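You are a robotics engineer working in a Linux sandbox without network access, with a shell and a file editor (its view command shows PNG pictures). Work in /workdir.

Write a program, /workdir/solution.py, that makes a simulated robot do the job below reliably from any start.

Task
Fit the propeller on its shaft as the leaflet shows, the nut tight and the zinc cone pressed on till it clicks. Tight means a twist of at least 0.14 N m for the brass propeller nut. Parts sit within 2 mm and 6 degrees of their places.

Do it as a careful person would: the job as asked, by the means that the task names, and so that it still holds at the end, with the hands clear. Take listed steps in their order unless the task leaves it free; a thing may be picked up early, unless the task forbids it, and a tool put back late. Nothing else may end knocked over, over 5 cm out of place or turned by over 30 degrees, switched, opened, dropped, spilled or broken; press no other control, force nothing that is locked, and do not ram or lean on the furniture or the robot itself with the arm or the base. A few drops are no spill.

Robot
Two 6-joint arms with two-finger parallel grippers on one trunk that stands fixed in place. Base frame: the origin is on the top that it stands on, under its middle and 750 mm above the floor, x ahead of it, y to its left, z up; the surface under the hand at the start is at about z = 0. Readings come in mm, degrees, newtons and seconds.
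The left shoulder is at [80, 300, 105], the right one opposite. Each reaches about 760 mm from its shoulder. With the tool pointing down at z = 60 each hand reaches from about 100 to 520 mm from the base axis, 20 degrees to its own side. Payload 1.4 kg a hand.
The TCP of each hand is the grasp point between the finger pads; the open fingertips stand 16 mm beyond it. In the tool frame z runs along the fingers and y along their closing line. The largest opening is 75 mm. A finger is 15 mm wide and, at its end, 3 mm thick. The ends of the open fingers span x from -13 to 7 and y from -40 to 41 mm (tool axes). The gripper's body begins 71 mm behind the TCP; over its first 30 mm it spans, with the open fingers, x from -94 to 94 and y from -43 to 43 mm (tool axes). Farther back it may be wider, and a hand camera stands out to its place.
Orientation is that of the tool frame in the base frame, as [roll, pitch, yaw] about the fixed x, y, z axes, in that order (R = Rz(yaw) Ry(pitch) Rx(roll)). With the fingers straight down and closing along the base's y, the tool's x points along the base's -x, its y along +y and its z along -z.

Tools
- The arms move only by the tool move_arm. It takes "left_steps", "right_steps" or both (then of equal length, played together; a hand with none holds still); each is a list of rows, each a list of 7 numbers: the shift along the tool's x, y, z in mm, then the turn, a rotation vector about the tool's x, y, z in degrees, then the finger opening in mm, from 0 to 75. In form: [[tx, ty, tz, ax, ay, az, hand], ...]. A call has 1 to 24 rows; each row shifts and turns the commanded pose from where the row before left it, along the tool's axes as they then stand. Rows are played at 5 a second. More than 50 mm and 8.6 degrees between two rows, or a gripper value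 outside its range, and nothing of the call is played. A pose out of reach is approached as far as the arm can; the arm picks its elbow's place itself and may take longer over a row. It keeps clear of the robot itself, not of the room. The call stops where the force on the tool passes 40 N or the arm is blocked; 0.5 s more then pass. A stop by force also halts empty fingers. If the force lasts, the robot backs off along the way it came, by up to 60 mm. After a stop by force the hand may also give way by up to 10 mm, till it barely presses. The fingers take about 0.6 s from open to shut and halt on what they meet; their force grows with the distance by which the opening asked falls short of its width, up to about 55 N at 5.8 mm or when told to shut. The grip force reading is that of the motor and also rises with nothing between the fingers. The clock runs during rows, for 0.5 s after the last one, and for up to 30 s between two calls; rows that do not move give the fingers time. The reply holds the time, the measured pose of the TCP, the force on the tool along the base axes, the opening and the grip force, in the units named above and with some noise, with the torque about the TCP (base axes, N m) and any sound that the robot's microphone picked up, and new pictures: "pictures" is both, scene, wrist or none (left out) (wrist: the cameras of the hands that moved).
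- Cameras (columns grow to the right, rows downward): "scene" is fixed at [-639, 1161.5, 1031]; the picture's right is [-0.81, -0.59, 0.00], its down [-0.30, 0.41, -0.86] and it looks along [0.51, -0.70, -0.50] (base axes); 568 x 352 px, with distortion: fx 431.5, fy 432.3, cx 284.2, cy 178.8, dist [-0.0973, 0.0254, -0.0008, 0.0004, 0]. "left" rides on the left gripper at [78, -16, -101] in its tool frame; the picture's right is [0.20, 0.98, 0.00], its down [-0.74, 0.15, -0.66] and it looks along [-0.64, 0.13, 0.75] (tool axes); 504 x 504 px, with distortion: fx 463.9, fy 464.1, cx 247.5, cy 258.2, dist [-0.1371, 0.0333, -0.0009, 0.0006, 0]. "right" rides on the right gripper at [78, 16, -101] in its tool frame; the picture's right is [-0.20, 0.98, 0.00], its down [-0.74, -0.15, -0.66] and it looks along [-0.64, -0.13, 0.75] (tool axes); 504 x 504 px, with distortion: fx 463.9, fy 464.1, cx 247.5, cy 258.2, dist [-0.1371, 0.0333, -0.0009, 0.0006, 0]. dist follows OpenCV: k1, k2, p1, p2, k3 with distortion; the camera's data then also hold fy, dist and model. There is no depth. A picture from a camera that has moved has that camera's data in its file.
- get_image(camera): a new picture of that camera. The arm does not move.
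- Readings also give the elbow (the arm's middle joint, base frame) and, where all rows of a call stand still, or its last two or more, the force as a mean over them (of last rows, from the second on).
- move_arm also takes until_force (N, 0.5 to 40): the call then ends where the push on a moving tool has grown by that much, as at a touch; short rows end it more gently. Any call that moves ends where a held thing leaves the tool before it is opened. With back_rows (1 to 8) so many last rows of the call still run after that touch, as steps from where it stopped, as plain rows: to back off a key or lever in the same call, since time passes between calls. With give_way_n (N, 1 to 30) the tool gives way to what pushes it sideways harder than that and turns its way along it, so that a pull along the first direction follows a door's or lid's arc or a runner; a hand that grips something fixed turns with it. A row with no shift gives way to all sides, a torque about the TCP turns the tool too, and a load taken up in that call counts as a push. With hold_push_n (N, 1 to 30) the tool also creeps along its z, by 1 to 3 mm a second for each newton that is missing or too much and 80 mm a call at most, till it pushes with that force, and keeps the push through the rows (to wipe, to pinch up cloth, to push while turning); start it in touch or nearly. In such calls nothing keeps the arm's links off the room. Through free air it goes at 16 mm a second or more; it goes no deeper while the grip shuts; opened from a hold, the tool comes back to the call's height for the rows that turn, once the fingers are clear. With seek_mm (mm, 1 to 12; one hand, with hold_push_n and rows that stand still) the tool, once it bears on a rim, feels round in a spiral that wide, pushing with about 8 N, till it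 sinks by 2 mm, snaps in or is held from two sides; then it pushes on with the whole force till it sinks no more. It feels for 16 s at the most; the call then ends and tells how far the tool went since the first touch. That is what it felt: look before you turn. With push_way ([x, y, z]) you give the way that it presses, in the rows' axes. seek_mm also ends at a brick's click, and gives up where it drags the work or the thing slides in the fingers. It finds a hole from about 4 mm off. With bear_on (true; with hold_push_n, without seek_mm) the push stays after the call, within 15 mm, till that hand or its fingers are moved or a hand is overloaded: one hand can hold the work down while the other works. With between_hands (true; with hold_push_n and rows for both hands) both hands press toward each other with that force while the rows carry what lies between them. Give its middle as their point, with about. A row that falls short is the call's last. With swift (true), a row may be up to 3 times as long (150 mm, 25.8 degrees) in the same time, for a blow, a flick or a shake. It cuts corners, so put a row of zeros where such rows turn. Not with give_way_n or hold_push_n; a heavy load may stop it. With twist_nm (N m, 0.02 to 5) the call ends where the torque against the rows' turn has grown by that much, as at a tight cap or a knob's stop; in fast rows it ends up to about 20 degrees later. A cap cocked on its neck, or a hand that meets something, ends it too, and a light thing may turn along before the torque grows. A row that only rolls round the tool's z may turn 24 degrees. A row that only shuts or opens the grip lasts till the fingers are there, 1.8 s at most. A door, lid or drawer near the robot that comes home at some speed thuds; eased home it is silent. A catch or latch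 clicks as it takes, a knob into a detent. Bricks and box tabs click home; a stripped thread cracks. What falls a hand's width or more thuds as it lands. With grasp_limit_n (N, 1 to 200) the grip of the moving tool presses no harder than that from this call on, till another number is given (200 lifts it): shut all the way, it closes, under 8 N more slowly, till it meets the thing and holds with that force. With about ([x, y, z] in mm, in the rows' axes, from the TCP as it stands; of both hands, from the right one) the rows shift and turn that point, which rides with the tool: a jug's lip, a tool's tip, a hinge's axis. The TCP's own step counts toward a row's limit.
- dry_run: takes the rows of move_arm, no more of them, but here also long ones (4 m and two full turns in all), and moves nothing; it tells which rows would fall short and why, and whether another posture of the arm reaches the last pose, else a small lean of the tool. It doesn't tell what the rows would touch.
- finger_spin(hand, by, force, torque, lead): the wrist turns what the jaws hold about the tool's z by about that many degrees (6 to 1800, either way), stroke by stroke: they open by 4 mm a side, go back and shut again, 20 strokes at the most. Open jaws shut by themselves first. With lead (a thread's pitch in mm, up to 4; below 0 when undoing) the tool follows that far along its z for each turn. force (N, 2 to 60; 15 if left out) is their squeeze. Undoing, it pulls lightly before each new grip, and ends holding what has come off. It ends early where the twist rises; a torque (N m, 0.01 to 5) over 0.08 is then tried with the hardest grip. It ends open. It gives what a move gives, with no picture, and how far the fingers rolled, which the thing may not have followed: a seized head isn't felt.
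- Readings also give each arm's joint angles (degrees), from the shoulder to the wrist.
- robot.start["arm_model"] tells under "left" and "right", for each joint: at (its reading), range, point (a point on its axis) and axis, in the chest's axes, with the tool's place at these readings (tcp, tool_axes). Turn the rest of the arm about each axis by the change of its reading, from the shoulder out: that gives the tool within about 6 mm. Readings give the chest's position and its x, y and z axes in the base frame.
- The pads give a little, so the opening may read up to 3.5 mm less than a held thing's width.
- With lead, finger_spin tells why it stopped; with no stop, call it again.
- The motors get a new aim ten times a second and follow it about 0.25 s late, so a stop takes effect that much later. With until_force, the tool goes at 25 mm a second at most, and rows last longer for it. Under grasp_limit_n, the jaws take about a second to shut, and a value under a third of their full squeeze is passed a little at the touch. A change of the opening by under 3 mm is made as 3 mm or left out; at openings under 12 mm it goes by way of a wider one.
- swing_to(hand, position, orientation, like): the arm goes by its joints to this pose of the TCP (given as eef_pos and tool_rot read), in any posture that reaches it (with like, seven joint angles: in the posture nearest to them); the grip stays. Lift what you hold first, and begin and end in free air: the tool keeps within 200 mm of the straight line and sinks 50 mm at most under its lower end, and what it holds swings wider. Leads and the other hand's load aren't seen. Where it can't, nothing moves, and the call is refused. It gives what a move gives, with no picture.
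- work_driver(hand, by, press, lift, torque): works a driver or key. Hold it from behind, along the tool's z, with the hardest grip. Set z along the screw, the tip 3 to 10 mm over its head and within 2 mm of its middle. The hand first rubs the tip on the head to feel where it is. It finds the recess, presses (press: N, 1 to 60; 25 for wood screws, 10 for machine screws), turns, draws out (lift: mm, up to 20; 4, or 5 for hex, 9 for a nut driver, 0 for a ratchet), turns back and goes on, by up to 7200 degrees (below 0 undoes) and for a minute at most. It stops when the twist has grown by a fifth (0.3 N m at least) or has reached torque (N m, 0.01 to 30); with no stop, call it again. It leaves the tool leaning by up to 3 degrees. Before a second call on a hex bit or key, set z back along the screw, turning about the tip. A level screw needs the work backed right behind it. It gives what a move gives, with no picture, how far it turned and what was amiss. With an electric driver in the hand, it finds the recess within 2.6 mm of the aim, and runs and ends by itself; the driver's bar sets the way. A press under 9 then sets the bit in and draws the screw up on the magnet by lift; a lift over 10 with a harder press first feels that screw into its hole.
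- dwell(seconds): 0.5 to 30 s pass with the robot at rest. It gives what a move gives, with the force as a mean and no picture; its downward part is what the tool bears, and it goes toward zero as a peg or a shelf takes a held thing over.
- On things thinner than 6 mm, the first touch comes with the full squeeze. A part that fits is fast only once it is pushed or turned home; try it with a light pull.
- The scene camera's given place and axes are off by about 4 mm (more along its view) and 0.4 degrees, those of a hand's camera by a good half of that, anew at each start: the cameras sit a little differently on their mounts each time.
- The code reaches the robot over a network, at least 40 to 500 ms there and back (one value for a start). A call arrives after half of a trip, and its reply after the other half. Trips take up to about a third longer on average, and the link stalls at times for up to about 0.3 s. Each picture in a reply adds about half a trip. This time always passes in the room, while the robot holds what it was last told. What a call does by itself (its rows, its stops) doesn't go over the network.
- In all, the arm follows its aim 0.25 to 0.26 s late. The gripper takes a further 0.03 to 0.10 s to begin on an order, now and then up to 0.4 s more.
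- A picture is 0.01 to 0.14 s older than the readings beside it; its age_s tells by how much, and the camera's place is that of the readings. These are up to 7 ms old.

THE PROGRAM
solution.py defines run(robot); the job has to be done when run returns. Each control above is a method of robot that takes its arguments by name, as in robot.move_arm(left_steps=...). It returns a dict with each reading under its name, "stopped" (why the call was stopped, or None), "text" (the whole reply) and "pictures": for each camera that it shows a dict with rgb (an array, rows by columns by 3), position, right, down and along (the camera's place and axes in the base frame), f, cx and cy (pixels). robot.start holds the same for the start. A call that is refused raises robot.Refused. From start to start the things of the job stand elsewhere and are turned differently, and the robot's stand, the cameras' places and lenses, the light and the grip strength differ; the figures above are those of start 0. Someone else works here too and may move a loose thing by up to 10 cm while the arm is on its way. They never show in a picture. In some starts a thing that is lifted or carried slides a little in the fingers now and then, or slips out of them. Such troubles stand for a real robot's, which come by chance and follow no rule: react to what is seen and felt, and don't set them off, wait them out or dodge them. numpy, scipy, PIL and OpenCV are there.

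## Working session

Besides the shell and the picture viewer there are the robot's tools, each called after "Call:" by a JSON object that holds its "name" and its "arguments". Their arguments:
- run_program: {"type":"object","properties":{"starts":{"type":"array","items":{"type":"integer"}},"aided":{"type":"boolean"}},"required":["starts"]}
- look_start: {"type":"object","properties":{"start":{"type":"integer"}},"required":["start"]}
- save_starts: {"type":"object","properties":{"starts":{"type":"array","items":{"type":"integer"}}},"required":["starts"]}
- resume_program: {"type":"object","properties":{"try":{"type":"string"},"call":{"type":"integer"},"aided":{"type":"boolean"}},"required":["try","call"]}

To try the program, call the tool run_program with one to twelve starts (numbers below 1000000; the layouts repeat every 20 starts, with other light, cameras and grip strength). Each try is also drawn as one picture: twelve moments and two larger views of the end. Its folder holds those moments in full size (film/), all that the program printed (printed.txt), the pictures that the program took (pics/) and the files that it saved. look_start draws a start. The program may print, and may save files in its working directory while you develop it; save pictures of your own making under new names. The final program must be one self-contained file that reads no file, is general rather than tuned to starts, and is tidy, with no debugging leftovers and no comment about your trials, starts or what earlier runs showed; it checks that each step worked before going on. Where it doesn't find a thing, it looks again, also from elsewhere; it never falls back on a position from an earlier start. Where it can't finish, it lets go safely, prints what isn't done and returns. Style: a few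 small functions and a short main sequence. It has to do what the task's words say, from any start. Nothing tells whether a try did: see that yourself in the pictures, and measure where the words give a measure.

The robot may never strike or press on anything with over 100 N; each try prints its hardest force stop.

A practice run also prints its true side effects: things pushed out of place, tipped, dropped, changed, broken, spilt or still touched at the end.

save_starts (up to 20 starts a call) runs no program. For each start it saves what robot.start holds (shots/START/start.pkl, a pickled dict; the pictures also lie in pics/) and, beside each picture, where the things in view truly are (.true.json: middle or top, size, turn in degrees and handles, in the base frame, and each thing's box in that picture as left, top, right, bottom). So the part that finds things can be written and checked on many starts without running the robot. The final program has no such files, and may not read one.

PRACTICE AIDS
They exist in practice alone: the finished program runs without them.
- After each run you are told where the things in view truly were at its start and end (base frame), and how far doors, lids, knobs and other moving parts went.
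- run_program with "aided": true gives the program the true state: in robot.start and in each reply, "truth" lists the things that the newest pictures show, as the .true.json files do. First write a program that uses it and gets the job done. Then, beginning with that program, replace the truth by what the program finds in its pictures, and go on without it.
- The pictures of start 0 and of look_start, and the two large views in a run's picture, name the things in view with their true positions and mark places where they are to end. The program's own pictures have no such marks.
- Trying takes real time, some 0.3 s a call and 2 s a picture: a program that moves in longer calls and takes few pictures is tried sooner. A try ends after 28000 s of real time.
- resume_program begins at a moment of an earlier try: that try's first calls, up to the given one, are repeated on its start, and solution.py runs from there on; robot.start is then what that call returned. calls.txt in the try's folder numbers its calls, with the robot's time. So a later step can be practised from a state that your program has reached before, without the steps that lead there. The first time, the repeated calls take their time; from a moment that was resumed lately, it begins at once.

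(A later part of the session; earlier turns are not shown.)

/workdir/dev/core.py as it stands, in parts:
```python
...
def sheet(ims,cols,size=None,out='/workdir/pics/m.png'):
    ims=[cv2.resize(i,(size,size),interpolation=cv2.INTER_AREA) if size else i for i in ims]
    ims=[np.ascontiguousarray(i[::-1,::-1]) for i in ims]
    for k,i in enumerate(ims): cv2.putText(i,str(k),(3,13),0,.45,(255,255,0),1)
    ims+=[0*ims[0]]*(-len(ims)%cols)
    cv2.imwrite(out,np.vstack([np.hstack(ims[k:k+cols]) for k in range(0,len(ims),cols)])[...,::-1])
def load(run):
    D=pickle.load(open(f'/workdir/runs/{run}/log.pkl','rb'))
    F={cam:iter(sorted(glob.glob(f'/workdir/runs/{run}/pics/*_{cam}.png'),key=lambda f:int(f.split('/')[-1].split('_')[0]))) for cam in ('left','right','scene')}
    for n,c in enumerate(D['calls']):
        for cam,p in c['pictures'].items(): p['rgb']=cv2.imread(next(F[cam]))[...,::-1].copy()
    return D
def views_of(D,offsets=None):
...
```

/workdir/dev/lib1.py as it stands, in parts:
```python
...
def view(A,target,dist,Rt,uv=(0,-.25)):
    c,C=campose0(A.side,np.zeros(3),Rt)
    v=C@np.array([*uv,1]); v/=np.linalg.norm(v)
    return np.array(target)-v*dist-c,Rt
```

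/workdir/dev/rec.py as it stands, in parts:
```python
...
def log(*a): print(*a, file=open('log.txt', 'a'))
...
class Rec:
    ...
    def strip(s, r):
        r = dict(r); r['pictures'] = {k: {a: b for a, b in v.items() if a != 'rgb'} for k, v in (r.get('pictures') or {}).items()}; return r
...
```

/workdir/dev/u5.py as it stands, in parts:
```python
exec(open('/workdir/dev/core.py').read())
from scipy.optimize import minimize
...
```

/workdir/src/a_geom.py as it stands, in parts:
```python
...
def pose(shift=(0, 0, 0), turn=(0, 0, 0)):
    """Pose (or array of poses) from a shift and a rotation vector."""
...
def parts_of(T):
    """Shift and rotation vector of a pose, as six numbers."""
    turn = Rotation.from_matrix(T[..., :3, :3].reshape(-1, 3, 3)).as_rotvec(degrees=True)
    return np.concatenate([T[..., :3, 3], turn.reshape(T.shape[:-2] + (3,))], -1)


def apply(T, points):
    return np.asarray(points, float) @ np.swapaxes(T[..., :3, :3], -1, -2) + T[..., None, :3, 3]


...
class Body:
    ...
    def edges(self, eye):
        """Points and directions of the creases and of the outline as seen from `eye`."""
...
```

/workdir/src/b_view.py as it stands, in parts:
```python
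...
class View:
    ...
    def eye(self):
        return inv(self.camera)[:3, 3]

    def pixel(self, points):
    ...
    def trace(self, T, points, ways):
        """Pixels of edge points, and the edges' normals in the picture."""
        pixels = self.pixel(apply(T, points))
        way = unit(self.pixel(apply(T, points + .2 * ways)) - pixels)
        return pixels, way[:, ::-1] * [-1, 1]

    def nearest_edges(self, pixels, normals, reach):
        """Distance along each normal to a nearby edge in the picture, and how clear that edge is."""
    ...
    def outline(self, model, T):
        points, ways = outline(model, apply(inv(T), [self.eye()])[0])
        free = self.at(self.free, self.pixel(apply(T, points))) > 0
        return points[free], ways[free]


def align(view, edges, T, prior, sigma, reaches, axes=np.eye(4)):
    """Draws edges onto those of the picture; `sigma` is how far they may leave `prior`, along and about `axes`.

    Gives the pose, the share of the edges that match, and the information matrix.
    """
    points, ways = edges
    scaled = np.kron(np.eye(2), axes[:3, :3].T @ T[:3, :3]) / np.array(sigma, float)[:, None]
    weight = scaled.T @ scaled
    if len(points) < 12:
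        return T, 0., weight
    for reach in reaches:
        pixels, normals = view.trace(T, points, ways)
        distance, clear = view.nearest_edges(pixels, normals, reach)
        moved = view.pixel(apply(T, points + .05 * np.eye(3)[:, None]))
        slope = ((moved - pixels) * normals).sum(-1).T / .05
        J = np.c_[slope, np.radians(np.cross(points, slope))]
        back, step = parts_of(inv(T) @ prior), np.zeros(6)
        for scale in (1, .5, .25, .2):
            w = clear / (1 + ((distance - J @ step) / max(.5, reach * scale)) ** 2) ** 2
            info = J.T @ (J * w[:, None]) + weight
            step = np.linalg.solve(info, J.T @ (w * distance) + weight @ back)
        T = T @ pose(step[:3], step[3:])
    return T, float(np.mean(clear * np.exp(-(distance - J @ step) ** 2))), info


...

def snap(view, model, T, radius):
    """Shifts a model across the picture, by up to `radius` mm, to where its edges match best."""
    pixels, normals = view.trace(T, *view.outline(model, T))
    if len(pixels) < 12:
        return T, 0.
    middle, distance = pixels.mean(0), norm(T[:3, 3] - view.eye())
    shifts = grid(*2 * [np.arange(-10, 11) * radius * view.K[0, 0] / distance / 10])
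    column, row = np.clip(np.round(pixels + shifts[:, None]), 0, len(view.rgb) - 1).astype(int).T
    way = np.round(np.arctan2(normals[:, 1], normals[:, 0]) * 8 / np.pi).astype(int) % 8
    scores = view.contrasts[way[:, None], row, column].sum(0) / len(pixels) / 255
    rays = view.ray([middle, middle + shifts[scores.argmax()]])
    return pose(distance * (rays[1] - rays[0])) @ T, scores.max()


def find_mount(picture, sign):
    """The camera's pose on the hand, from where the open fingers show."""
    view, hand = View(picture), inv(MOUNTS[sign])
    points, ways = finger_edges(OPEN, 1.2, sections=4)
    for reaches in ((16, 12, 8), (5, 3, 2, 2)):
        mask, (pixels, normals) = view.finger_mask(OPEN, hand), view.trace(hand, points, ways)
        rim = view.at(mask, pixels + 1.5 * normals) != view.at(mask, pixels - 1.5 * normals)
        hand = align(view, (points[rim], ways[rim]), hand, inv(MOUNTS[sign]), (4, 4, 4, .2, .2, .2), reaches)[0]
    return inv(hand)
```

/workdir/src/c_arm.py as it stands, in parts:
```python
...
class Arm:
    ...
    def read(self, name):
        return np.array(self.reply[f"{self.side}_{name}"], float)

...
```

```bash
cd /workdir && cat src/f_parts.py src/g_bench.py dev/core.py dev/rec.py dev/x_survey2.py
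```

```text
# ---------------------------------------------------------------- finding the parts

class Part(Thing):
    """A part to be fitted.

    `seat` is the height of its foot on the shaft, `width` and `grip` tell how wide it is and how far up the
    fingertips reach at best, `tilts` are the ways in which it can lie and `period` is its symmetry.
    """

    def __init__(self, name, model, colour, seat, width, grip, tilts=(0, 25), period=0, solid=None):
        super().__init__(name, model, colour, solid, margin=3)
        self.seat, self.width, self.grip, self.period = seat, width, grip, period
        self.height = max(body.z[-1] for body in model)
        self.face = np.vstack([body.surface(3, 1) for body in model if not body.hole])
        self.rests = [spin("z", way) @ spin("y", tilt) @ spin("z", yaw) for tilt in tilts
                      for way in (range(0, 360, 30) if tilt % 180 else [0]) for yaw in np.arange(0, period or 1, 22.5)]
        self.fitted = False

    def lowest(self, T):
        return apply(T, self.skin)[..., 2].min(-1)

    def centre(self, T=None):
        return ((self.T if T is None else T) @ up(self.height / 2))[..., :3, 3]


def make_parts():
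    return [Part("thrust washer", ring(19, 9, 8.7, 1.5), "brass", 47.9, 38, 1.5),
            Part("propeller", PROPELLER, "grey", 56.9, 56, 43, (0,), 360, [rod(28, 0, 56), rod(98, 4, 39)]),
            Part("sleeve", SLEEVE, "orange", 67.9, 40, 44, (0, 20, 55, 80, 180), 90),
            Part("spacer", ring(15, 8, 8.7, 1.2), "grey", 120.9, 30, 1.5),
            Part("lock washer", ring(16, 2.5, 6.4, .9), "grey", 128.9, 32, -4),
            Part("nut", NUT, "brass", 131.4, 25, 2.5, (0, 30), 60),
            Part("cone", CONE, "grey", 143.4, 32, 1.5, (0, 25, 122))]


def edge_match(view, model, T):
    """Share of a model's edges that the picture shows, with all directions counting alike."""
    pixels, normals = view.trace(T, *view.outline(model, T))
    if len(pixels) < 12:
        return 0.
    distance, clear = view.nearest_edges(pixels, normals, 2)
    way = (np.arctan2(normals[:, 1], normals[:, 0]) * 6 / np.pi % 6).astype(int) % 6
    shares = np.bincount(way, clear * np.exp(-(distance / 1.2) ** 2), 6) / (np.bincount(way, minlength=6) + 1)
    return shares.mean()


def colour_match(view, part, T):
    """Shares of the part's face and of a band round it that have its colour, and the share of it that is in view."""
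    pixels = view.pixel(apply(T, part.face))
    hull = cv2.fillConvexPoly(np.zeros_like(view.free), cv2.convexHull(np.int32(pixels)), 1)
    band = (cv2.dilate(hull, np.ones((21, 21))) - cv2.dilate(hull, np.ones((9, 9)))) & view.free
    mask, shown = view.mask(part.colour), view.at(view.free, pixels).mean()
    return view.at(mask, pixels).mean() / (shown + 1e-6), (mask * band).sum() / (band.sum() + 1), shown


def judge(view, part, T):
    """How well a part lying at this pose explains the picture, from 0 to 1."""
    inside, outside, shown = colour_match(view, part, T)
    aloft = max(0, part.lowest(T) - 18, -part.lowest(T))
    colour = np.clip(.5 + inside, 0, 1) * (1 - .6 * outside)
    return edge_match(view, part.model, T) * colour * min(1, shown / .8) * np.exp(-(aloft / 14) ** 2)


def recognise(view, part, spot):
    """The pose in which the part best fits the patch at `spot`, and its score."""
    pixel, guesses = view.pixel([spot]), []
    for rest in part.rests:
        rest = pose(-apply(rest, part.face).mean(0)) @ rest
        place = view.on_level(pixel, (9 if rest[2, 2] > .99 else 2) - part.lowest(rest))[0]
        guesses.append(snap(view, part.model, pose(place) @ rest, .35 * part.width))
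    guesses = guesses[:1] + sorted(guesses[1:], key=lambda guess: -guess[1])[:6]
    fits = [fit(view, part.model, T, (8, 8, 5, 8, 8, 15))[0] for T, _ in guesses]
    return max([(T, judge(view, part, T)) for T in fits], key=lambda f: f[1])


# ---------------------------------------------------------------- the bench

class Bench:
    """The arms, and all that is known about what stands before them."""

    def __init__(self, robot):
        self.robot = robot
        self.arms = self.left, self.right = Arm(robot, "left"), Arm(robot, "right")
        self.stand = Thing("stand", STAND, "blue", margin=1)
        self.leaflet = Thing("leaflet", LEAFLET, "grey", [rod(141, -90, 0, 4, longer=69, at=LEAFLET[0].at)], margin=5)
        self.boards = {arm: Thing("board", BOARD, "wood", BOARD + PEGS) for arm in self.arms}
        self.parts = make_parts()
        self.robot_parts = [Thing("arm's foot", [rod(50, 0, 150)], T=pose(arm.base)) for arm in self.arms]
        self.robot_parts.append(Thing("trunk", [rod(70, 0, 400)], T=pose()))
        self.other_hand = Thing("other hand", [Body([(-230, 100), (-70, 100), (16, 45)], 4)])
        self.unseen = [Thing("what is not seen yet", [rod(600, 0, 80, 4)], T=pose()),
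                       Thing("what is not seen yet", [rod(100, 0, 300, 4, longer=500)], T=pose([560, 0, 0]))]

    def things(self, arm, but=None):
        """All that an arm has to keep clear of."""
        self.other_hand.T = (self.right if arm is self.left else self.left).pose()
        known = [self.stand, self.leaflet, *self.boards.values(), *self.parts, *self.robot_parts, *self.unseen]
        return [thing for thing in known + [self.other_hand] if thing is not but]

    def view_of(self, arm, target, distance, yaw=0, pitch=10):
        for hand in viewpoints(arm, np.array(target, float), self.things(arm), distance, yaw, pitch)[:1]:
            travel(arm, hand, self.things(arm))
        return arm.look()

    def park(self, arm):
        travel(arm, high_pose(arm, -20), self.things(arm))


def high_pose(arm, inward, pitch=5):
    """The hand drawn in, high over the table, swung by `inward` toward the middle."""
    yaw = -arm.sign * inward
    return pose(arm.base) @ spin("z", yaw) @ tool([180, 0, 175], 0, pitch)


def measure_stand(bench, arm, sights):
    """Finds the stand and looks at it from several sides, which also shows how far the arm's readings are off."""
    for inward in (55, 30, 75, 10):
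        arm.follow([arm.joints(high_pose(arm, inward))])
        first = sight_stand(arm.look(), bench.stand)
        if first:
            break
    else:
        raise Trouble("the shaft stand was not found")
    sights.append(first)
    for distance, yaw, pitch in ((270, 0, 10), (250, 50, 10), (250, -50, 10), (330, 0, 25)):
        calibrate(bench.arms, sights)
        view = bench.view_of(arm, bench.stand.T[:3, 3] + [0, 0, 45], distance, yaw, pitch)
        sights += filter(None, [sight_stand(view, bench.stand)])
    calibrate(bench.arms, sights)


def measure_board(bench, arm, sights, aims):
    """Finds an arm's board and looks it over; gives the views."""
    travel(arm, high_pose(arm, 0), bench.things(arm))
    board, views = bench.boards[arm], [arm.look()]
    earlier = [s[0] for s in sights if s[0].arm is arm]
    board.T = hunt(views + earlier, board, pose([290, arm.base[1], 0]), (50, 90, 2, .3, .3, 8))
    views += [bench.view_of(arm, board.T[:3, 3] + aim, 300, 0, -5) for aim in aims]
    board.T = hunt(views, board, board.T, (15, 15, 2, .3, .3, 3))
    sights += filter(None, [sight(view, board, [board.T], .04) for view in views])
    return views


def in_reach(bench, spot):
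    """Whether a loose part could lie there: not in the leaflet, the stand's boss or the robot."""
    solid = [bench.leaflet, *bench.robot_parts]
    return clearance(spot[None] + [0, 0, 16], 0, solid) > -8 and norm(spot[:2] - bench.stand.T[:2, 3]) > 40


def spot_parts(bench, views, parts):
    """Finds the parts in the views; gives, for each, its likely poses with their scores, the best first."""
    found = []
    for view in views:
        view.place()
        for part in parts:
            for spot in spots(view, part.colour, 150 if part.name == "propeller" else part.width, 14)[:8]:
                if in_reach(bench, spot):
                    T, score = recognise(view, part, spot)
                    found.append((score * (1.15 - norm(T[:3, 3] - view.eye()) / 1500), part, T))
    found.sort(key=lambda f: -f[0])
    kept = []
    for score, part, T in found:
        if score > .25 and all(norm(part.centre(T) - other.centre(U)) > 22 for _, other, U in kept):
            kept.append((score, part, T))
    return {part: [(T, score) for score, other, T in kept if other is part] for part in parts}


def survey(bench):
    """Finds everything on the bench."""
    sights = []
    for arm in bench.arms:
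        arm.slide(high_pose(arm, 0), 35)
    bench.park(bench.right)
    measure_stand(bench, bench.left, sights)
    left_views = measure_board(bench, bench.left, sights, [(20, -110, 0), (20, 0, 0)])
    bench.park(bench.left)
    measure_stand(bench, bench.right, sights)
    right_views = measure_board(bench, bench.right, sights, grid([-60, 110], [-100, 0, 100], [0])[[0, 2, 5, 4, 3]])
    calibrate(bench.arms, sights)
    views = left_views + right_views + [s[0] for s in sights if s[1] is bench.stand]
    for view in views:
        view.place()
    bench.leaflet.T = hunt(views, bench.leaflet, pose([560, 25, 0]), (40, 90, .5, .1, .5, 4))
    propeller = bench.parts[1]
    found = {**spot_parts(bench, left_views, [propeller]),
             **spot_parts(bench, right_views, [part for part in bench.parts if part is not propeller])}
    for part, poses in found.items():
        part.T = poses[0][0] if poses else None
    bench.unseen = []
    return found
import glob,pickle,json,sys,time
for f in sorted(glob.glob('/workdir/src/[a-y]_*.py')): exec(compile(open(f).read(),f,'exec'))
np.set_printoptions(suppress=True,linewidth=200,precision=2)
class Fake:
    def __init__(s,st): s.start=pickle.load(open(f'/workdir/shots/{st%20}/start.pkl','rb')) if isinstance(st,int) else st
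def truths(st):
    T={}
    for f in glob.glob(f'/workdir/shots/{st%20}/pics/*.true.json'):
        d=json.load(open(f)); d=d.get('things',d) if isinstance(d,dict) else d
        for t in d: T[t['name']]=t
    return T
def draw(view,model,T,im=None,col=(255,0,0),s=1):
    im=cv2.resize(view.rgb,None,fx=s,fy=s,interpolation=cv2.INTER_CUBIC) if im is None else im
    P,D=view.outline(model,T)
    for u in view.pixel(apply(T,P)): cv2.circle(im,tuple(np.int32(((u+.5)*s-.5)*16)),10,col,-1,cv2.LINE_AA,4)
    return im
def sheet(ims,cols,size=None,out='/workdir/pics/m.png'):
    ims=[cv2.resize(i,(size,size),interpolation=cv2.INTER_AREA) if size else i for i in ims]
    ims=[np.ascontiguousarray(i[::-1,::-1]) for i in ims]
    for k,i in enumerate(ims): cv2.putText(i,str(k),(3,13),0,.45,(255,255,0),1)
    ims+=[0*ims[0]]*(-len(ims)%cols)
    cv2.imwrite(out,np.vstack([np.hstack(ims[k:k+cols]) for k in range(0,len(ims),cols)])[...,::-1])
def load(run):
    D=pickle.load(open(f'/workdir/runs/{run}/log.pkl','rb'))
    F={cam:iter(sorted(glob.glob(f'/workdir/runs/{run}/pics/*_{cam}.png'),key=lambda f:int(f.split('/')[-1].split('_')[0]))) for cam in ('left','right','scene')}
    for n,c in enumerate(D['calls']):
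        for cam,p in c['pictures'].items(): p['rgb']=cv2.imread(next(F[cam]))[...,::-1].copy()
    return D
def views_of(D,offsets=None):
    arms={s:Arm(Fake(D['calls'][0]),s) for s in ('left','right')}; out=[]
    if offsets:
        for s in arms: arms[s].offsets=offsets[s]
    for n,c in enumerate(D['calls']):
        for cam,p in c['pictures'].items():
            if cam!='scene':
                arms[cam].reply=c; v=View(p,arms[cam]); v.n=n; v.reply=c; out.append(v)
    return arms,out
def alltruth(D):
    T={}
    for c in D['calls'][::-1]:
        for t in c.get('truth',[]): T[t['name']]=t
    return T


# ---- development recorder
import pickle, time
def log(*a): print(*a, file=open('log.txt', 'a'))
np.set_printoptions(suppress=True, linewidth=200, precision=1)
class Rec:
    def __init__(s, robot):
        s.r = robot; s.start = robot.start; s.Refused = robot.Refused; s.n = 0; s.calls = [s.strip(robot.start)]; s.last = robot.start
    def strip(s, r):
        r = dict(r); r['pictures'] = {k: {a: b for a, b in v.items() if a != 'rgb'} for k, v in (r.get('pictures') or {}).items()}; return r
    def __getattr__(s, name):
        def f(**kw):
            r = getattr(s.r, name)(**kw); s.n += 1; s.last = r; s.calls.append(s.strip(r))
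            side = 'left' if 'left_steps' in kw or kw.get('hand') == 'left' else 'right'
            rows = np.array(kw.get(side + '_steps', [[0] * 7]))
            if name != 'dry_run':
                log(f'  #{s.n} t{r["t"]} {side[0]} n{len(rows)} d{rows[:, :6].sum(0)} w{rows[-1, 6]:.0f}', {k: v for k, v in kw.items() if 'steps' not in k}, '->', r[side + '_eef_pos'], 'F', r[side + '_contact_force'], 'M', r[side + '_ft_torque'], 'w', r[side + '_gripper_width'], 'g', r[side + '_grip_force'], r['stopped'] or '', r.get('sound') or '', '|'.join(l for l in r['text'].split('\n') if 'sound' in l or 'hear' in l))
            return r
        return f
    def save(s, **extra): pickle.dump(dict(calls=s.calls, **extra), open('log.pkl', 'wb'))
def truth(r, name):
    for t in r.get('truth', []):
        if name in t['name']: return t
KEY={'thrust washer':'thrust','sleeve':'sleeve','spacer':'spacer','lock washer':'lock w','nut':'propeller nut','cone':'cone','propeller':'white prop'}
def run(robot):
    robot = Rec(robot); t=time.time()
    try:
        bench = Bench(robot); found = survey(bench)
        log('offsets', [a.offsets for a in bench.arms], time.process_time())
        for th in (bench.stand, bench.leaflet, *bench.boards.values()): log('=', th.name, parts_of(th.T)[[0,1,5]])
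        for p, f in found.items(): log('=', p.name, [(p.centre(T), round(float(tilt_of(T))), round(float(s), 2)) for T, s in f[:2]])
        for p in bench.parts[:1]+bench.parts[2:]+bench.parts[1:2]:
            if p.name=='propeller': bench.park(bench.right)
            if p.T is not None:
                arm = bench.left if p.name == 'propeller' else bench.right
                bench.view_of(arm, p.centre(), 230 if p.name == 'propeller' else 190, 0, 0)
                bench.view_of(arm, p.centre(), 170, 30, 20)
                if p.name == 'propeller': bench.park(arm)
    finally:
        robot.save(offsets={a.side: a.offsets for a in bench.arms}, poses={t.name+str(k): t.T for k,t in enumerate(bench.things(bench.left))})
```

```bash
cd /workdir && ls runs runs/010_start2 && cat > dev/u6.py <<'E'
exec(open('/workdir/dev/core.py').read())
KEY={'thrust washer':'thrust','sleeve':'sleeve','spacer':'spacer','lock washer':'lock w','nut':'propeller nut','cone':'cone','propeller':'white prop','stand':'stand'}
for run in sorted(glob.glob('/workdir/runs/010_*')):
    D=pickle.load(open(run+'/log.pkl','rb')); print(run, D['offsets'])
    tr={}
    for n,c in enumerate(D['calls']):
        for t in c.get('truth',[]): tr.setdefault(t['name'],[]).append((n,t))
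    for l in open(run+'/log.txt'):
        if l.startswith('='):
            nm=[k for k in KEY if l[2:].startswith(k)]
            s=''
            if nm:
                for name,L in tr.items():
                    if KEY[nm[0]] in name and 'board' not in name:
                        ps=[(n,tuple(np.round(t.get('middle',t.get('top'))).astype(int))) for n,t in L]
                        ch=[p for k,p in enumerate(ps) if k==0 or np.abs(np.subtract(p[1],ps[k-1][1])).max()>2]
                        s+=' TRUE '+str([(n,list(map(int,p))) for n,p in ch])
            print('  ',l.strip().replace('array','')[:150],s)
E
python3 dev/u6.py
```

```text
runs:
002_start1
003_start0
004_start0
005_start0
005_start10
005_start5
006_start12
007_start15
008_start15
009_start0
009_start1
009_start10
009_start13
009_start14
009_start16
009_start17
009_start3
009_start4
009_start6
009_start8
009_start9
010_start10
010_start12
010_start14
010_start2
010_start5
010_start9

runs/010_start2:
calls.txt
film
film.png
log.pkl
log.txt
pics
printed.txt
solution.py
/workdir/runs/010_start10 {'left': array([-1.14,  0.39,  0.41,  0.43, -1.87, -0.19]), 'right': array([-1.13,  0.15,  0.99,  1.87, -0.38, -1.78])}AttributeError: 'NoneType' object has no attribute 'rint'

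The above exception was the direct cause of the following exception:

Traceback (most recent call last):
  File "/workdir/dev/u6.py", line 15, in <module>
    ps=[(n,tuple(np.round(t.get('middle',t.get('top'))).astype(int))) for n,t in L]
                 ~~~~~~~~^^^^^^^^^^^^^^^^^^^^^^^^^^^^^^
TypeError: loop of ufunc does not support argument 0 of type NoneType which has no callable rint method
```

```bash
cd /workdir && python3 - <<'E'
import pickle
D=pickle.load(open('runs/010_start5/log.pkl','rb'))
for t in D['calls'][0]['truth']: print(t)
E
```

```text
{'name': 'propeller shaft stand', 'centre': [211.0, 52.0, 80.0], 'size': [160.0, 140.0, 160.0], 'yaw': -69.0, 'tilt': 0, 'foot_top_z': [0.0, 160.0]}
{'name': 'brass thrust washer', 'centre': [422.0, -108.0, 14.0], 'size': [38.0, 38.0, 9.0], 'yaw': 165.0, 'tilt': 0, 'foot_top_z': [9.0, 18.0]}
{'name': 'white propeller', 'centre': [330.0, 303.0, 37.0], 'size': [170.0, 175.0, 56.0], 'yaw': -90.0, 'tilt': 0, 'foot_top_z': [9.0, 65.0]}
{'name': 'orange drive sleeve', 'centre': [351.0, -166.0, 36.0], 'size': [40.0, 40.0, 53.0], 'yaw': 16.0, 'tilt': 0, 'foot_top_z': [9.0, 62.0]}
{'name': 'steel spacer', 'centre': [226.0, -112.0, 13.0], 'size': [30.0, 30.0, 8.0], 'yaw': -166.0, 'tilt': 0, 'foot_top_z': [9.0, 17.0]}
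{'name': 'dark lock washer', 'centre': [296.0, -118.0, 18.0], 'size': [32.0, 32.0, 2.0], 'yaw': -90.0, 'tilt': 0, 'foot_top_z': [17.0, 20.0]}
{'name': 'brass propeller nut', 'centre': [358.0, -289.0, 15.0], 'size': [29.0, 25.0, 12.0], 'yaw': -12.0, 'tilt': 0, 'foot_top_z': [9.0, 21.0]}
{'name': 'zinc nose cone', 'centre': [417.0, -284.0, 25.0], 'size': [32.0, 32.0, 32.0], 'yaw': 10.0, 'tilt': 0, 'foot_top_z': [9.0, 41.0]}
{'name': 'propeller board', 'centre': [327.0, 312.0, 11.0], 'size': [240.0, 260.0, 21.0], 'yaw': -90.0, 'tilt': 0, 'foot_top_z': [0.0, 21.0]}
{'name': 'hardware board', 'centre': [326.0, -188.0, 11.0], 'size': [240.0, 260.0, 22.0], 'yaw': -90.0, 'tilt': 0, 'foot_top_z': [0.0, 22.0]}
{'name': 'propeller leaflet', 'centre': [590.0, 60.0, 133.0], 'size': [420.0, 193.0, 265.0], 'yaw': -89.0, 'tilt': 0, 'foot_top_z': [0.0, 265.0]}
```

```bash
cd /workdir && sed -i "s/t.get('middle',t.get('top'))/t['centre']/" dev/u6.py && python3 dev/u6.py
```

```text
/workdir/runs/010_start10 {'left': array([-1.14,  0.39,  0.41,  0.43, -1.87, -0.19]), 'right': array([-1.13,  0.15,  0.99,  1.87, -0.38, -1.78])}
   = stand [206.2 -63.    5.7]  TRUE [(0, [211, -61, 80])]
   = leaflet [576.6 -38.4  -0.8] 
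   = board [305.7 226.9  -1.1] 
   = board [ 300.7 -282.7   -0.9] 
   = propeller [(([321.6, 225.3,  33. ]), 1, 0.7)]  TRUE [(0, [319, 216, 37])]
   = thrust washer [(([ 324.3, -195.3,   10.8]), 2, 0.76)]  TRUE [(0, [336, -188, 14])]
   = sleeve [(([ 441.4, -239.8,   30.6]), 53, 0.61)]  TRUE [(0, [467, -229, 25])]
   = spacer [(([ 383.2, -396.4,   11.4]), 2, 0.69)]  TRUE [(0, [399, -388, 13])]
   = lock washer [(([ 274.4, -211.9,   14.7]), 4, 0.67), (([ 284.2, -110.2,    6.2]), 18, 0.32)]  TRUE [(0, [285, -205, 18])]
   = nut [(([ 415.1, -324.6,   13.6]), 0, 0.7)]  TRUE [(0, [429, -315, 15])]
   = cone [(([ 204.6, -226.1,   25.2]), 2, 0.77)]  TRUE [(0, [214, -221, 25])]
/workdir/runs/010_start12 {'left': array([-1.58, -0.7 ,  0.59, -2.77, -0.94,  0.97]), 'right': array([-2.22,  0.63,  0.67,  2.2 , -0.01, -1.7 ])}
   = stand [177.1  55.6  98.3]  TRUE [(0, [172, 58, 80])]
   = leaflet [537.4  72.5  -2.2] 
   = board [273.2 320.7  -2.3] 
   = board [ 255.6 -184.5   -2.7] 
   = propeller [(([362.3, 258. ,  31.9]), 1, 0.56)]  TRUE [(0, [340, 273, 37])]
   = thrust washer [(([374.1, -97. ,  10.8]), 0, 0.75)]  TRUE [(0, [377, -83, 14])]
   = sleeve [(([ 359.8, -159.8,   34.3]), 2, 0.7)]  TRUE [(0, [365, -146, 36])]
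   = spacer [(([ 270.6, -309.2,    8.7]), 34, 0.61)]  TRUE [(0, [284, -299, 11])]
   = lock washer [(([ 240.4, -108.3,    7.3]), 5, 0.65), (([245.6,  -0.7,  10.1]), 19, 0.31)]  TRUE [(0, [235, -105, 18])]
   = nut [(([ 163.4, -143.5,   18.9]), 1, 0.65)]  TRUE [(0, [169, -137, 15])]
   = cone [(([ 377.9, -304. ,   23.9]), 4, 0.62)]  TRUE [(0, [390, -288, 25])]
/workdir/runs/010_start14 {'left': array([-1.01,  0.54, -0.24, -1.48, -1.36, -0.69]), 'right': array([ 0.05,  0.28,  0.33, -0.23,  2.71, -1.85])}
   = stand [305.5 -41.3  96.7]  TRUE [(0, [300, -37, 80])]
   = leaflet [592.6 -43.8  -0. ] 
   = board [317.1 225.3  -0.6] 
   = board [ 313.7 -285.    -0.2] 
   = propeller [(([331.8, 224.6,  34. ]), 1, 0.69)]  TRUE [(0, [319, 216, 37])]
   = thrust washer [(([ 346.9, -197. ,   10.4]), 2, 0.76)]  TRUE [(0, [349, -188, 14])]
   = sleeve [(([ 498.3, -406.1,   15.8]), 77, 0.63)]  TRUE [(0, [503, -396, 16])]
   = spacer [(([ 442.9, -164.8,    7.8]), 29, 0.52), (([ 364.3, -105.2,   11. ]), 28, 0.29)]  TRUE [(0, [442, -155, 10])]
   = lock washer [(([ 285.3, -213.6,   19. ]), 1, 0.65), (([ 190.9, -309.5,    9.4]), 24, 0.27)]  TRUE [(0, [285, -205, 18])]
   = nut [(([ 447. , -298.7,   13.2]), 35, 0.61)]  TRUE [(0, [451, -290, 12])]
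   = cone [(([ 300. , -403.1,   23.7]), 9, 0.64), (([ 487.9, -241.4,   28.4]), 20, 0.26)]  TRUE [(0, [301, -391, 25])]
/workdir/runs/010_start2 {'left': array([-0.89,  0.3 ,  0.14, -2.81,  0.42,  1.49]), 'right': array([-1.28,  0.19,  0.61,  0.04,  1.6 ,  1.88])}
   = stand [211.3 -22.9  66.2]  TRUE [(0, [203, -18, 80])]
   = leaflet [540.2  53.9  -4.2] 
   = board [270.3 226.4  -2. ] 
   = board [ 254.1 -281.7   -1.8] 
   = propeller [(([282.6, 224.2,  31.7]), 2, 0.69)]  TRUE [(0, [270, 219, 37])]
   = thrust washer [(([ 281.5, -181.8,   10.5]), 2, 0.75)]  TRUE [(0, [284, -173, 14])]
   = sleeve [(([ 148.6, -176.8,   39. ]), 1, 0.5)]  TRUE [(0, [150, -169, 36])]
   = spacer [(([ 246.2, -277.1,    9.9]), 3, 0.68)]  TRUE [(0, [254, -271, 13])]
   = lock washer [(([ 230.8, -211.1,   20. ]), 1, 0.59)]  TRUE [(0, [232, -202, 18])]
   = nut [(([ 274.4, -360.6,   17.9]), 2, 0.78)]  TRUE [(0, [283, -353, 15])]
   = cone [(([ 316.9, -289. ,   19.3]), 8, 0.72), (([ 126.6, -253.6,   13.9]), 117, 0.26)]  TRUE [(0, [319, -278, 25])]
/workdir/runs/010_start5 {'left': array([-0.79,  0.41, -0.25, -2.65, -1.81,  0.73]), 'right': array([-1.73,  0.29,  0.38,  0.11,  0.39,  1.01])}
   = stand [222.8  49.7 109.5]  TRUE [(0, [211, 52, 80])]
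   = leaflet [598.3  49.8  -1.3] 
   = board [336. 312.  -2.] 
   = board [ 325.9 -197.7   -1.7] 
   = propeller [(([349.3, 312.1,  33.8]), 1, 0.69)]  TRUE [(0, [330, 303, 37])]
   = thrust washer [(([ 424.6, -120.8,   13.5]), 1, 0.73)]  TRUE [(0, [422, -108, 14])]
   = sleeve [(([ 353.8, -174.9,   31.8]), 2, 0.62), (([ 326.8, -269.5,   36.2]), 4, 0.57)]  TRUE [(0, [351, -166, 36]), (41, [350, -174, 36]), (42, [331, -259, 36]), (63, [335, -295, 21])]
   = spacer [(([ 229.5, -118.3,   13.5]), 2, 0.66)]  TRUE [(0, [226, -112, 13])]
   = lock washer [(([ 309.9, -122.8,    6.2]), 4, 0.66), (([301.3,   9. ,   6.8]), 22, 0.35)]  TRUE [(0, [296, -118, 18])]
   = nut [(([ 352.8, -299.9,   15.6]), 1, 0.73)]  TRUE [(0, [358, -289, 15]), (63, [363, -294, 15])]
   = cone [(([ 415.8, -296.8,   22. ]), 9, 0.76)]  TRUE [(0, [417, -284, 25])]
/workdir/runs/010_start9 {'left': array([-1.16,  0.32, -0.04, -1.09, -2.43, -1.7 ]), 'right': array([-1.47,  0.24,  0.49,  0.34, -2.63, -3.32])}
   = stand [175.2 -77.3  99.9]  TRUE [(0, [173, -76, 80])]
   = leaflet [532.1 -86.2  -0.3] 
   = board [277.4 175.   -1.4] 
   = board [ 262.3 -332.1   -1.4] 
   = propeller [(([290.8, 173.7,  33.8]), 1, 0.68)]  TRUE [(0, [280, 164, 37])]
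   = thrust washer [(([ 357.8, -412.3,    8.5]), 2, 0.65)]  TRUE [(0, [365, -406, 14])]
   = sleeve [(([ 395.5, -332.3,   31.1]), 2, 0.64)]  TRUE [(0, [399, -326, 36])]
   = spacer [(([ 325.1, -343.3,   10.5]), 2, 0.61)]  TRUE [(0, [332, -338, 13])]
   = lock washer [(([ 236.5, -263.6,   18.6]), 2, 0.61)]  TRUE [(0, [242, -257, 18])]
   = nut [(([ 384.9, -211. ,   12.1]), 36, 0.64)]  TRUE [(0, [390, -204, 13]), (63, [398, -168, 6]), (64, [409, -123, 6])]
   = cone [(([ 295.8, -480.1,   25.6]), 23, 0.67)]  TRUE [(0, [309, -485, 14])]
```

```bash
cd /workdir && grep -n '#4[0-3] \|#6[0-4] ' runs/010_start5/log.txt | cut -c1-220; grep -n '#6[0-5] ' runs/010_start9/log.txt | cut -c1-220; cat > dev/u7.py <<'E'
exec(open('/workdir/dev/core.py').read())
D=load('010_start5'); arms,V=views_of(D,D['offsets'])
sheet([v.rgb for v in V if v.n>=41 and v.n<=68][:16],4,380)
print([v.n for v in V if v.n>=41][:16])
E
python3 dev/u7.py
```

```text
40:  #40 t69.3 r n1 d[0. 0. 0. 0. 0. 0.] w75 {'pictures': 'wrist'} -> [186.3, -138.0, 145.0] F [-0.4, -1.1, -1.8] M [-0.02, 0.0, -0.03] w 75.0 g 0.2   
41:  #41 t70.9 r n4 d[-113.   -80.    23.9    1.6  -10.2   16. ] w75 {} -> [321.3, -123.2, 130.7] F [-0.8, -0.7, -1.5] M [0.01, 0.02, -0.01] w 75.0 g 0.1   
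42:  #42 t71.8 r n1 d[0. 0. 0. 0. 0. 0.] w75 {'pictures': 'wrist'} -> [321.9, -123.2, 131.0] F [-1.8, -1.0, -1.2] M [-0.01, 0.02, -0.01] w 75.0 g 0.1   
43:  #43 t73.3 r n3 d[ 22.1 -69.4 -11.1   1.6   4.8  13. ] w75 {} -> [334.1, -195.5, 137.9] F [-2.0, -0.5, -1.2] M [0.04, 0.0, 0.01] w 75.0 g 0.1   
72:  #60 t112.5 r n1 d[0. 0. 0. 0. 0. 0.] w75 {'pictures': 'wrist'} -> [262.2, -131.9, 93.5] F [-0.8, -1.3, -0.9] M [0.03, 0.02, 0.01] w 75.0 g 0.0   
73:  #61 t114.7 r n6 d[ 44.6 -37.5   1.5  -4.4 -18.  -29.9] w75 {} -> [262.6, -191.3, 83.9] F [1.0, 0.5, 0.6] M [-0.06, 0.03, -0.03] w 75.0 g 0.1   
74:  #62 t115.6 r n1 d[0. 0. 0. 0. 0. 0.] w75 {'pictures': 'wrist'} -> [262.5, -191.2, 83.6] F [1.2, 0.1, 0.4] M [-0.05, 0.02, -0.04] w 75.0 g 0.1   
75:  #63 t118.4 r n10 d[   5.4 -113.9    4.6   10.6   16.7   64.4] w75 {} -> [330.6, -285.4, 70.6] F [0.1, -0.6, -0.2] M [0.01, -0.04, 0.01] w 75.0 g 0.1   
76:  #64 t119.3 r n1 d[0. 0. 0. 0. 0. 0.] w75 {'pictures': 'wrist'} -> [330.6, -285.4, 70.6] F [-0.9, -0.9, -0.9] M [-0.04, -0.03, 0.0] w 75.0 g 0.1   
72:  #60 t127.0 r n1 d[0. 0. 0. 0. 0. 0.] w75 {'pictures': 'wrist'} -> [223.6, -260.0, 77.9] F [-1.1, -0.7, -1.3] M [0.02, 0.0, -0.01] w 75.0 g 0.1   
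73:  #61 t130.2 r n10 d[ 39.5 -33.7   6.   -7.4 -26.7 -42.7] w75 {} -> [206.3, -302.9, 77.5] F [0.2, -0.3, 1.6] M [-0.04, 0.02, -0.04] w 75.0 g 0.1   
74:  #62 t131.2 r n1 d[0. 0. 0. 0. 0. 0.] w75 {'pictures': 'wrist'} -> [206.1, -303.0, 77.3] F [0.1, -0.5, 0.4] M [-0.02, 0.04, -0.02] w 75.0 g 0.0   
75:  #63 t133.8 r n7 d[-168.   -11.1   37.4    6.6    7.5   41. ] w75 {} -> [358.6, -207.0, 67.2] F [-1.8, -0.7, 0.0] M [-0.01, -0.02, 0.02] w 75.0 g 0.0   
76:  #64 t134.8 r n1 d[0. 0. 0. 0. 0. 0.] w75 {'pictures': 'wrist'} -> [359.1, -206.8, 66.9] F [-1.1, -0.3, 0.5] M [0.01, 0.0, -0.01] w 75.0 g 0.1   
77:  #65 t136.8 r n5 d[ 26.5 -24.7  -4.5  -6.6 -13.3 -28.6] w75 {} -> [344.3, -241.7, 66.6] F [0.9, 0.5, 0.4] M [-0.01, 0.01, 0.0] w 75.0 g 0.0   
[42, 44, 46, 48, 50, 52, 54, 56, 58, 60, 62, 64, 66, 68, 70, 73]
```

View /workdir/pics/m.png

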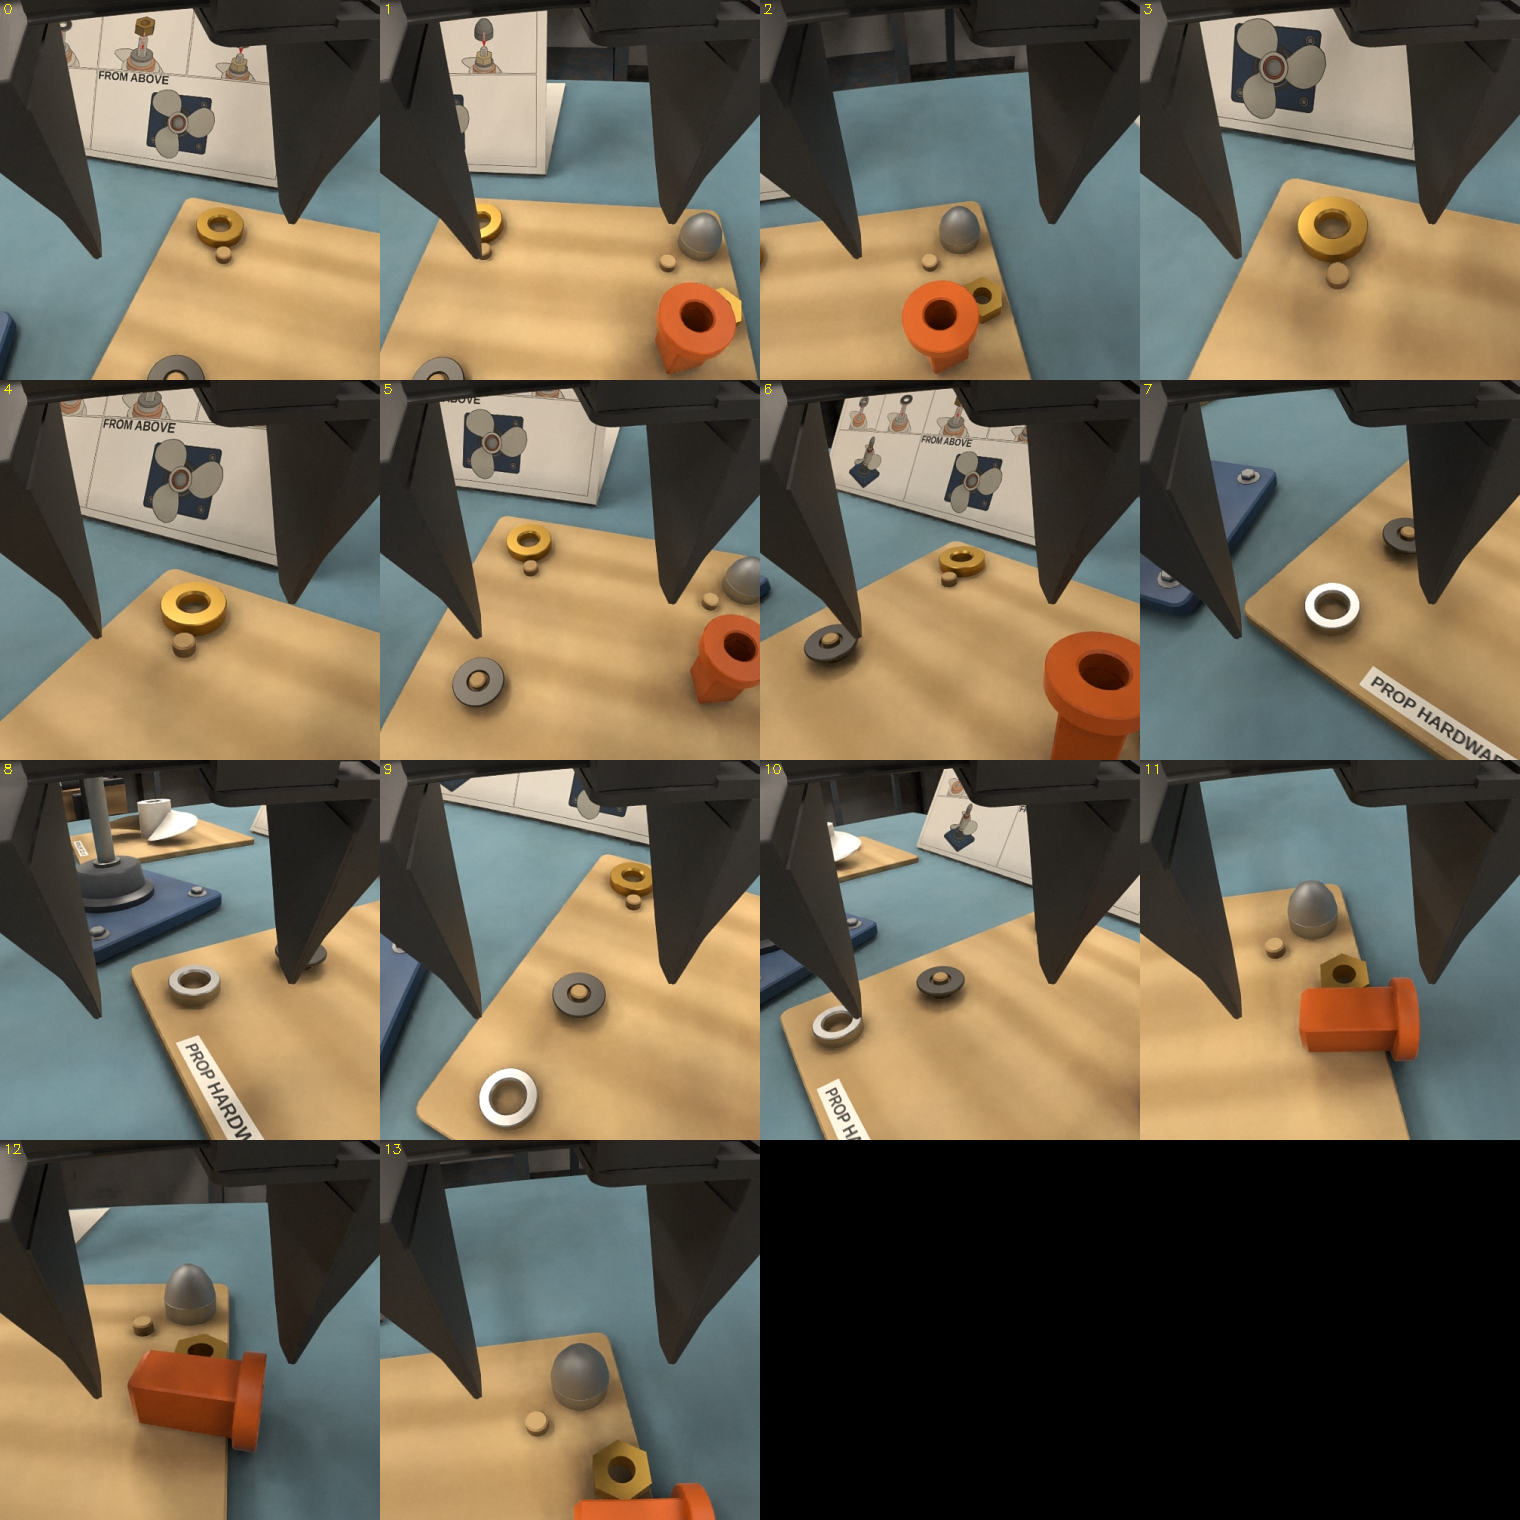

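```bash
cd /workdir && python3 - <<'E'
import re
p='src/b_view.py'; s=open(p).read()
a=s.index('def align('); b=s.index('def snap(')
s=s[:a]+'''def pull(view, edges, T, reach):
    """For each edge point: how it moves across its edge with the pose, how far off it lies, and how clear that is."""
    pixels, normals = view.trace(T, *edges)
    moved = view.pixel(apply(T, edges[0] + .05 * np.eye(3)[:, None]))
    slope = ((moved - pixels) * normals).sum(-1).T / .05
    return np.c_[slope, np.radians(np.cross(edges[0], slope))], *view.nearest_edges(pixels, normals, reach)


def align(edges, T, prior, sigma, reaches, axes=np.eye(4)):
    """Draws edges, given by view, onto those of the pictures.

    `sigma` is how far they may leave `prior`, along and about `axes`.
    Gives the pose, the share of the edges that match, and the information matrix.
    """
    scaled = np.kron(np.eye(2), axes[:3, :3].T @ T[:3, :3]) / np.array(sigma, float)[:, None]
    weight = scaled.T @ scaled
    views = [view for view in edges if len(edges[view][0]) >= 12]
    if not views:
        return T, 0., weight
    for reach in reaches:
        J, distance, clear = map(np.concatenate, zip(*[pull(view, edges[view], T, reach) for view in views]))
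        back, step = parts_of(inv(T) @ prior), np.zeros(6)
        for scale in (1, .5, .25, .2):
            w = clear / (1 + ((distance - J @ step) / max(.5, reach * scale)) ** 2) ** 2
            info = J.T @ (J * w[:, None]) + weight
            step = np.linalg.solve(info, J.T @ (w * distance) + weight @ back)
        T = T @ pose(step[:3], step[3:])
    return T, float(np.mean(clear * np.exp(-(distance - J @ step) ** 2))), info


def fit(views, model, T, sigma, reaches=((6, 4, 3), (3, 2, 2)), axes=np.eye(4)):
    prior = T
    for stage in reaches:
        T, score, info = align({view: view.outline(model, T) for view in views}, T, prior, sigma, stage, axes)
    return T, score, info


'''+s[b:]
s=s.replace("hand = align(view, (points[rim], ways[rim]), hand,","hand = align({view: (points[rim], ways[rim])}, hand,")
open(p,'w').write(s)
for p in ('src/e_find.py','src/f_parts.py'):
    s=open(p).read(); s=s.replace('[fit(view,','[fit([view],'); open(p,'w').write(s)
E
grep -n 'fit(' src/*.py | head -20; cat runs/010_start2/calls.txt | head -5; grep -n 'w ' runs/008_start15/log.txt 2>/dev/null | head -3; python3 - <<'E'
import pickle
D=pickle.load(open('/workdir/runs/010_start2/log.pkl','rb'))
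c=D['calls'][-1]; print(c.keys()); print(c['text'][:1500])
E
```

```text
src/b_view.py:176:def fit(views, model, T, sigma, reaches=((6, 4, 3), (3, 2, 2)), axes=np.eye(4)):
src/e_find.py:39:    fits = [fit([view], thing.model, T, (12, 12, 12, 5, 5, 5), ((14, 10, 8), (6, 4, 3), (3, 2, 2))) for T in guesses]
src/e_find.py:57:    def misfit(x):
src/e_find.py:69:    misfit(least_squares(misfit, start, loss="soft_l1", max_nfev=15).x)
src/f_parts.py:74:    fits = [fit([view], part.model, T, (8, 8, 5, 8, 8, 15))[0] for T, _ in guesses]
1 2.9 s move_arm
2 4.7 s move_arm
3 6.2 s move_arm
4 8.8 s move_arm
5 9.8 s move_arm
1:right t 2.6 cmd [290. -20. 200.] err [-1.7 -0.1 -0.1] rot [-0.1  0.5 -0.1] F [-1.0, 0.7, -1.7] w 75.0 J [51.5  3.6 85.9 61.  92.9  5.7]
dict_keys(['stopped', 'text', 't', 'left_eef_pos', 'left_tool_rot', 'left_contact_force', 'left_ft_torque', 'left_gripper_width', 'left_grip_force', 'left_joint angles', 'left_elbow', 'right_eef_pos', 'right_tool_rot', 'right_contact_force', 'right_ft_torque', 'right_gripper_width', 'right_grip_force', 'right_joint angles', 'right_elbow', "left joints allow a turn about the tool's z of", 'chest position', 'chest axes', 'truth', 'pictures'])
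t: 151.1
left_eef_pos: [219.8, 361.8, 174.0]
left_tool_rot: [179.5, 3.4, -157.1]
left_contact_force: [-1.5, -1.2, -1.6]
left_ft_torque: [0.04, -0.05, 0.03]
left_gripper_width: 75.0
left_grip_force: 0.0
left_joint angles: [-21.0, -14.3, 0.0, 105.3, 85.6, 90.7, 2.0]
left_elbow: [18.0, 284.0, 361.0]
right_eef_pos: [236.7, -357.4, 173.5]
right_tool_rot: [177.9, 6.0, 164.1]
right_contact_force: [0.5, -0.1, -0.5]
right_ft_torque: [0.03, 0.02, 0.06]
right_gripper_width: 75.0
right_grip_force: 0.1
right_joint angles: [-19.4, -13.4, 0.0, 104.6, 83.0, 87.5, -3.5]
right_elbow: [20.9, -286.0, 361.8]
left joints allow a turn about the tool's z of: [80.0, -80.0]
chest position: [0.0, -0.0, 105.0]
chest axes: [[1.0, 0.0, 0.0], [0.0, 1.0, 0.0], [0.0, 0.0, 1.0]]
```

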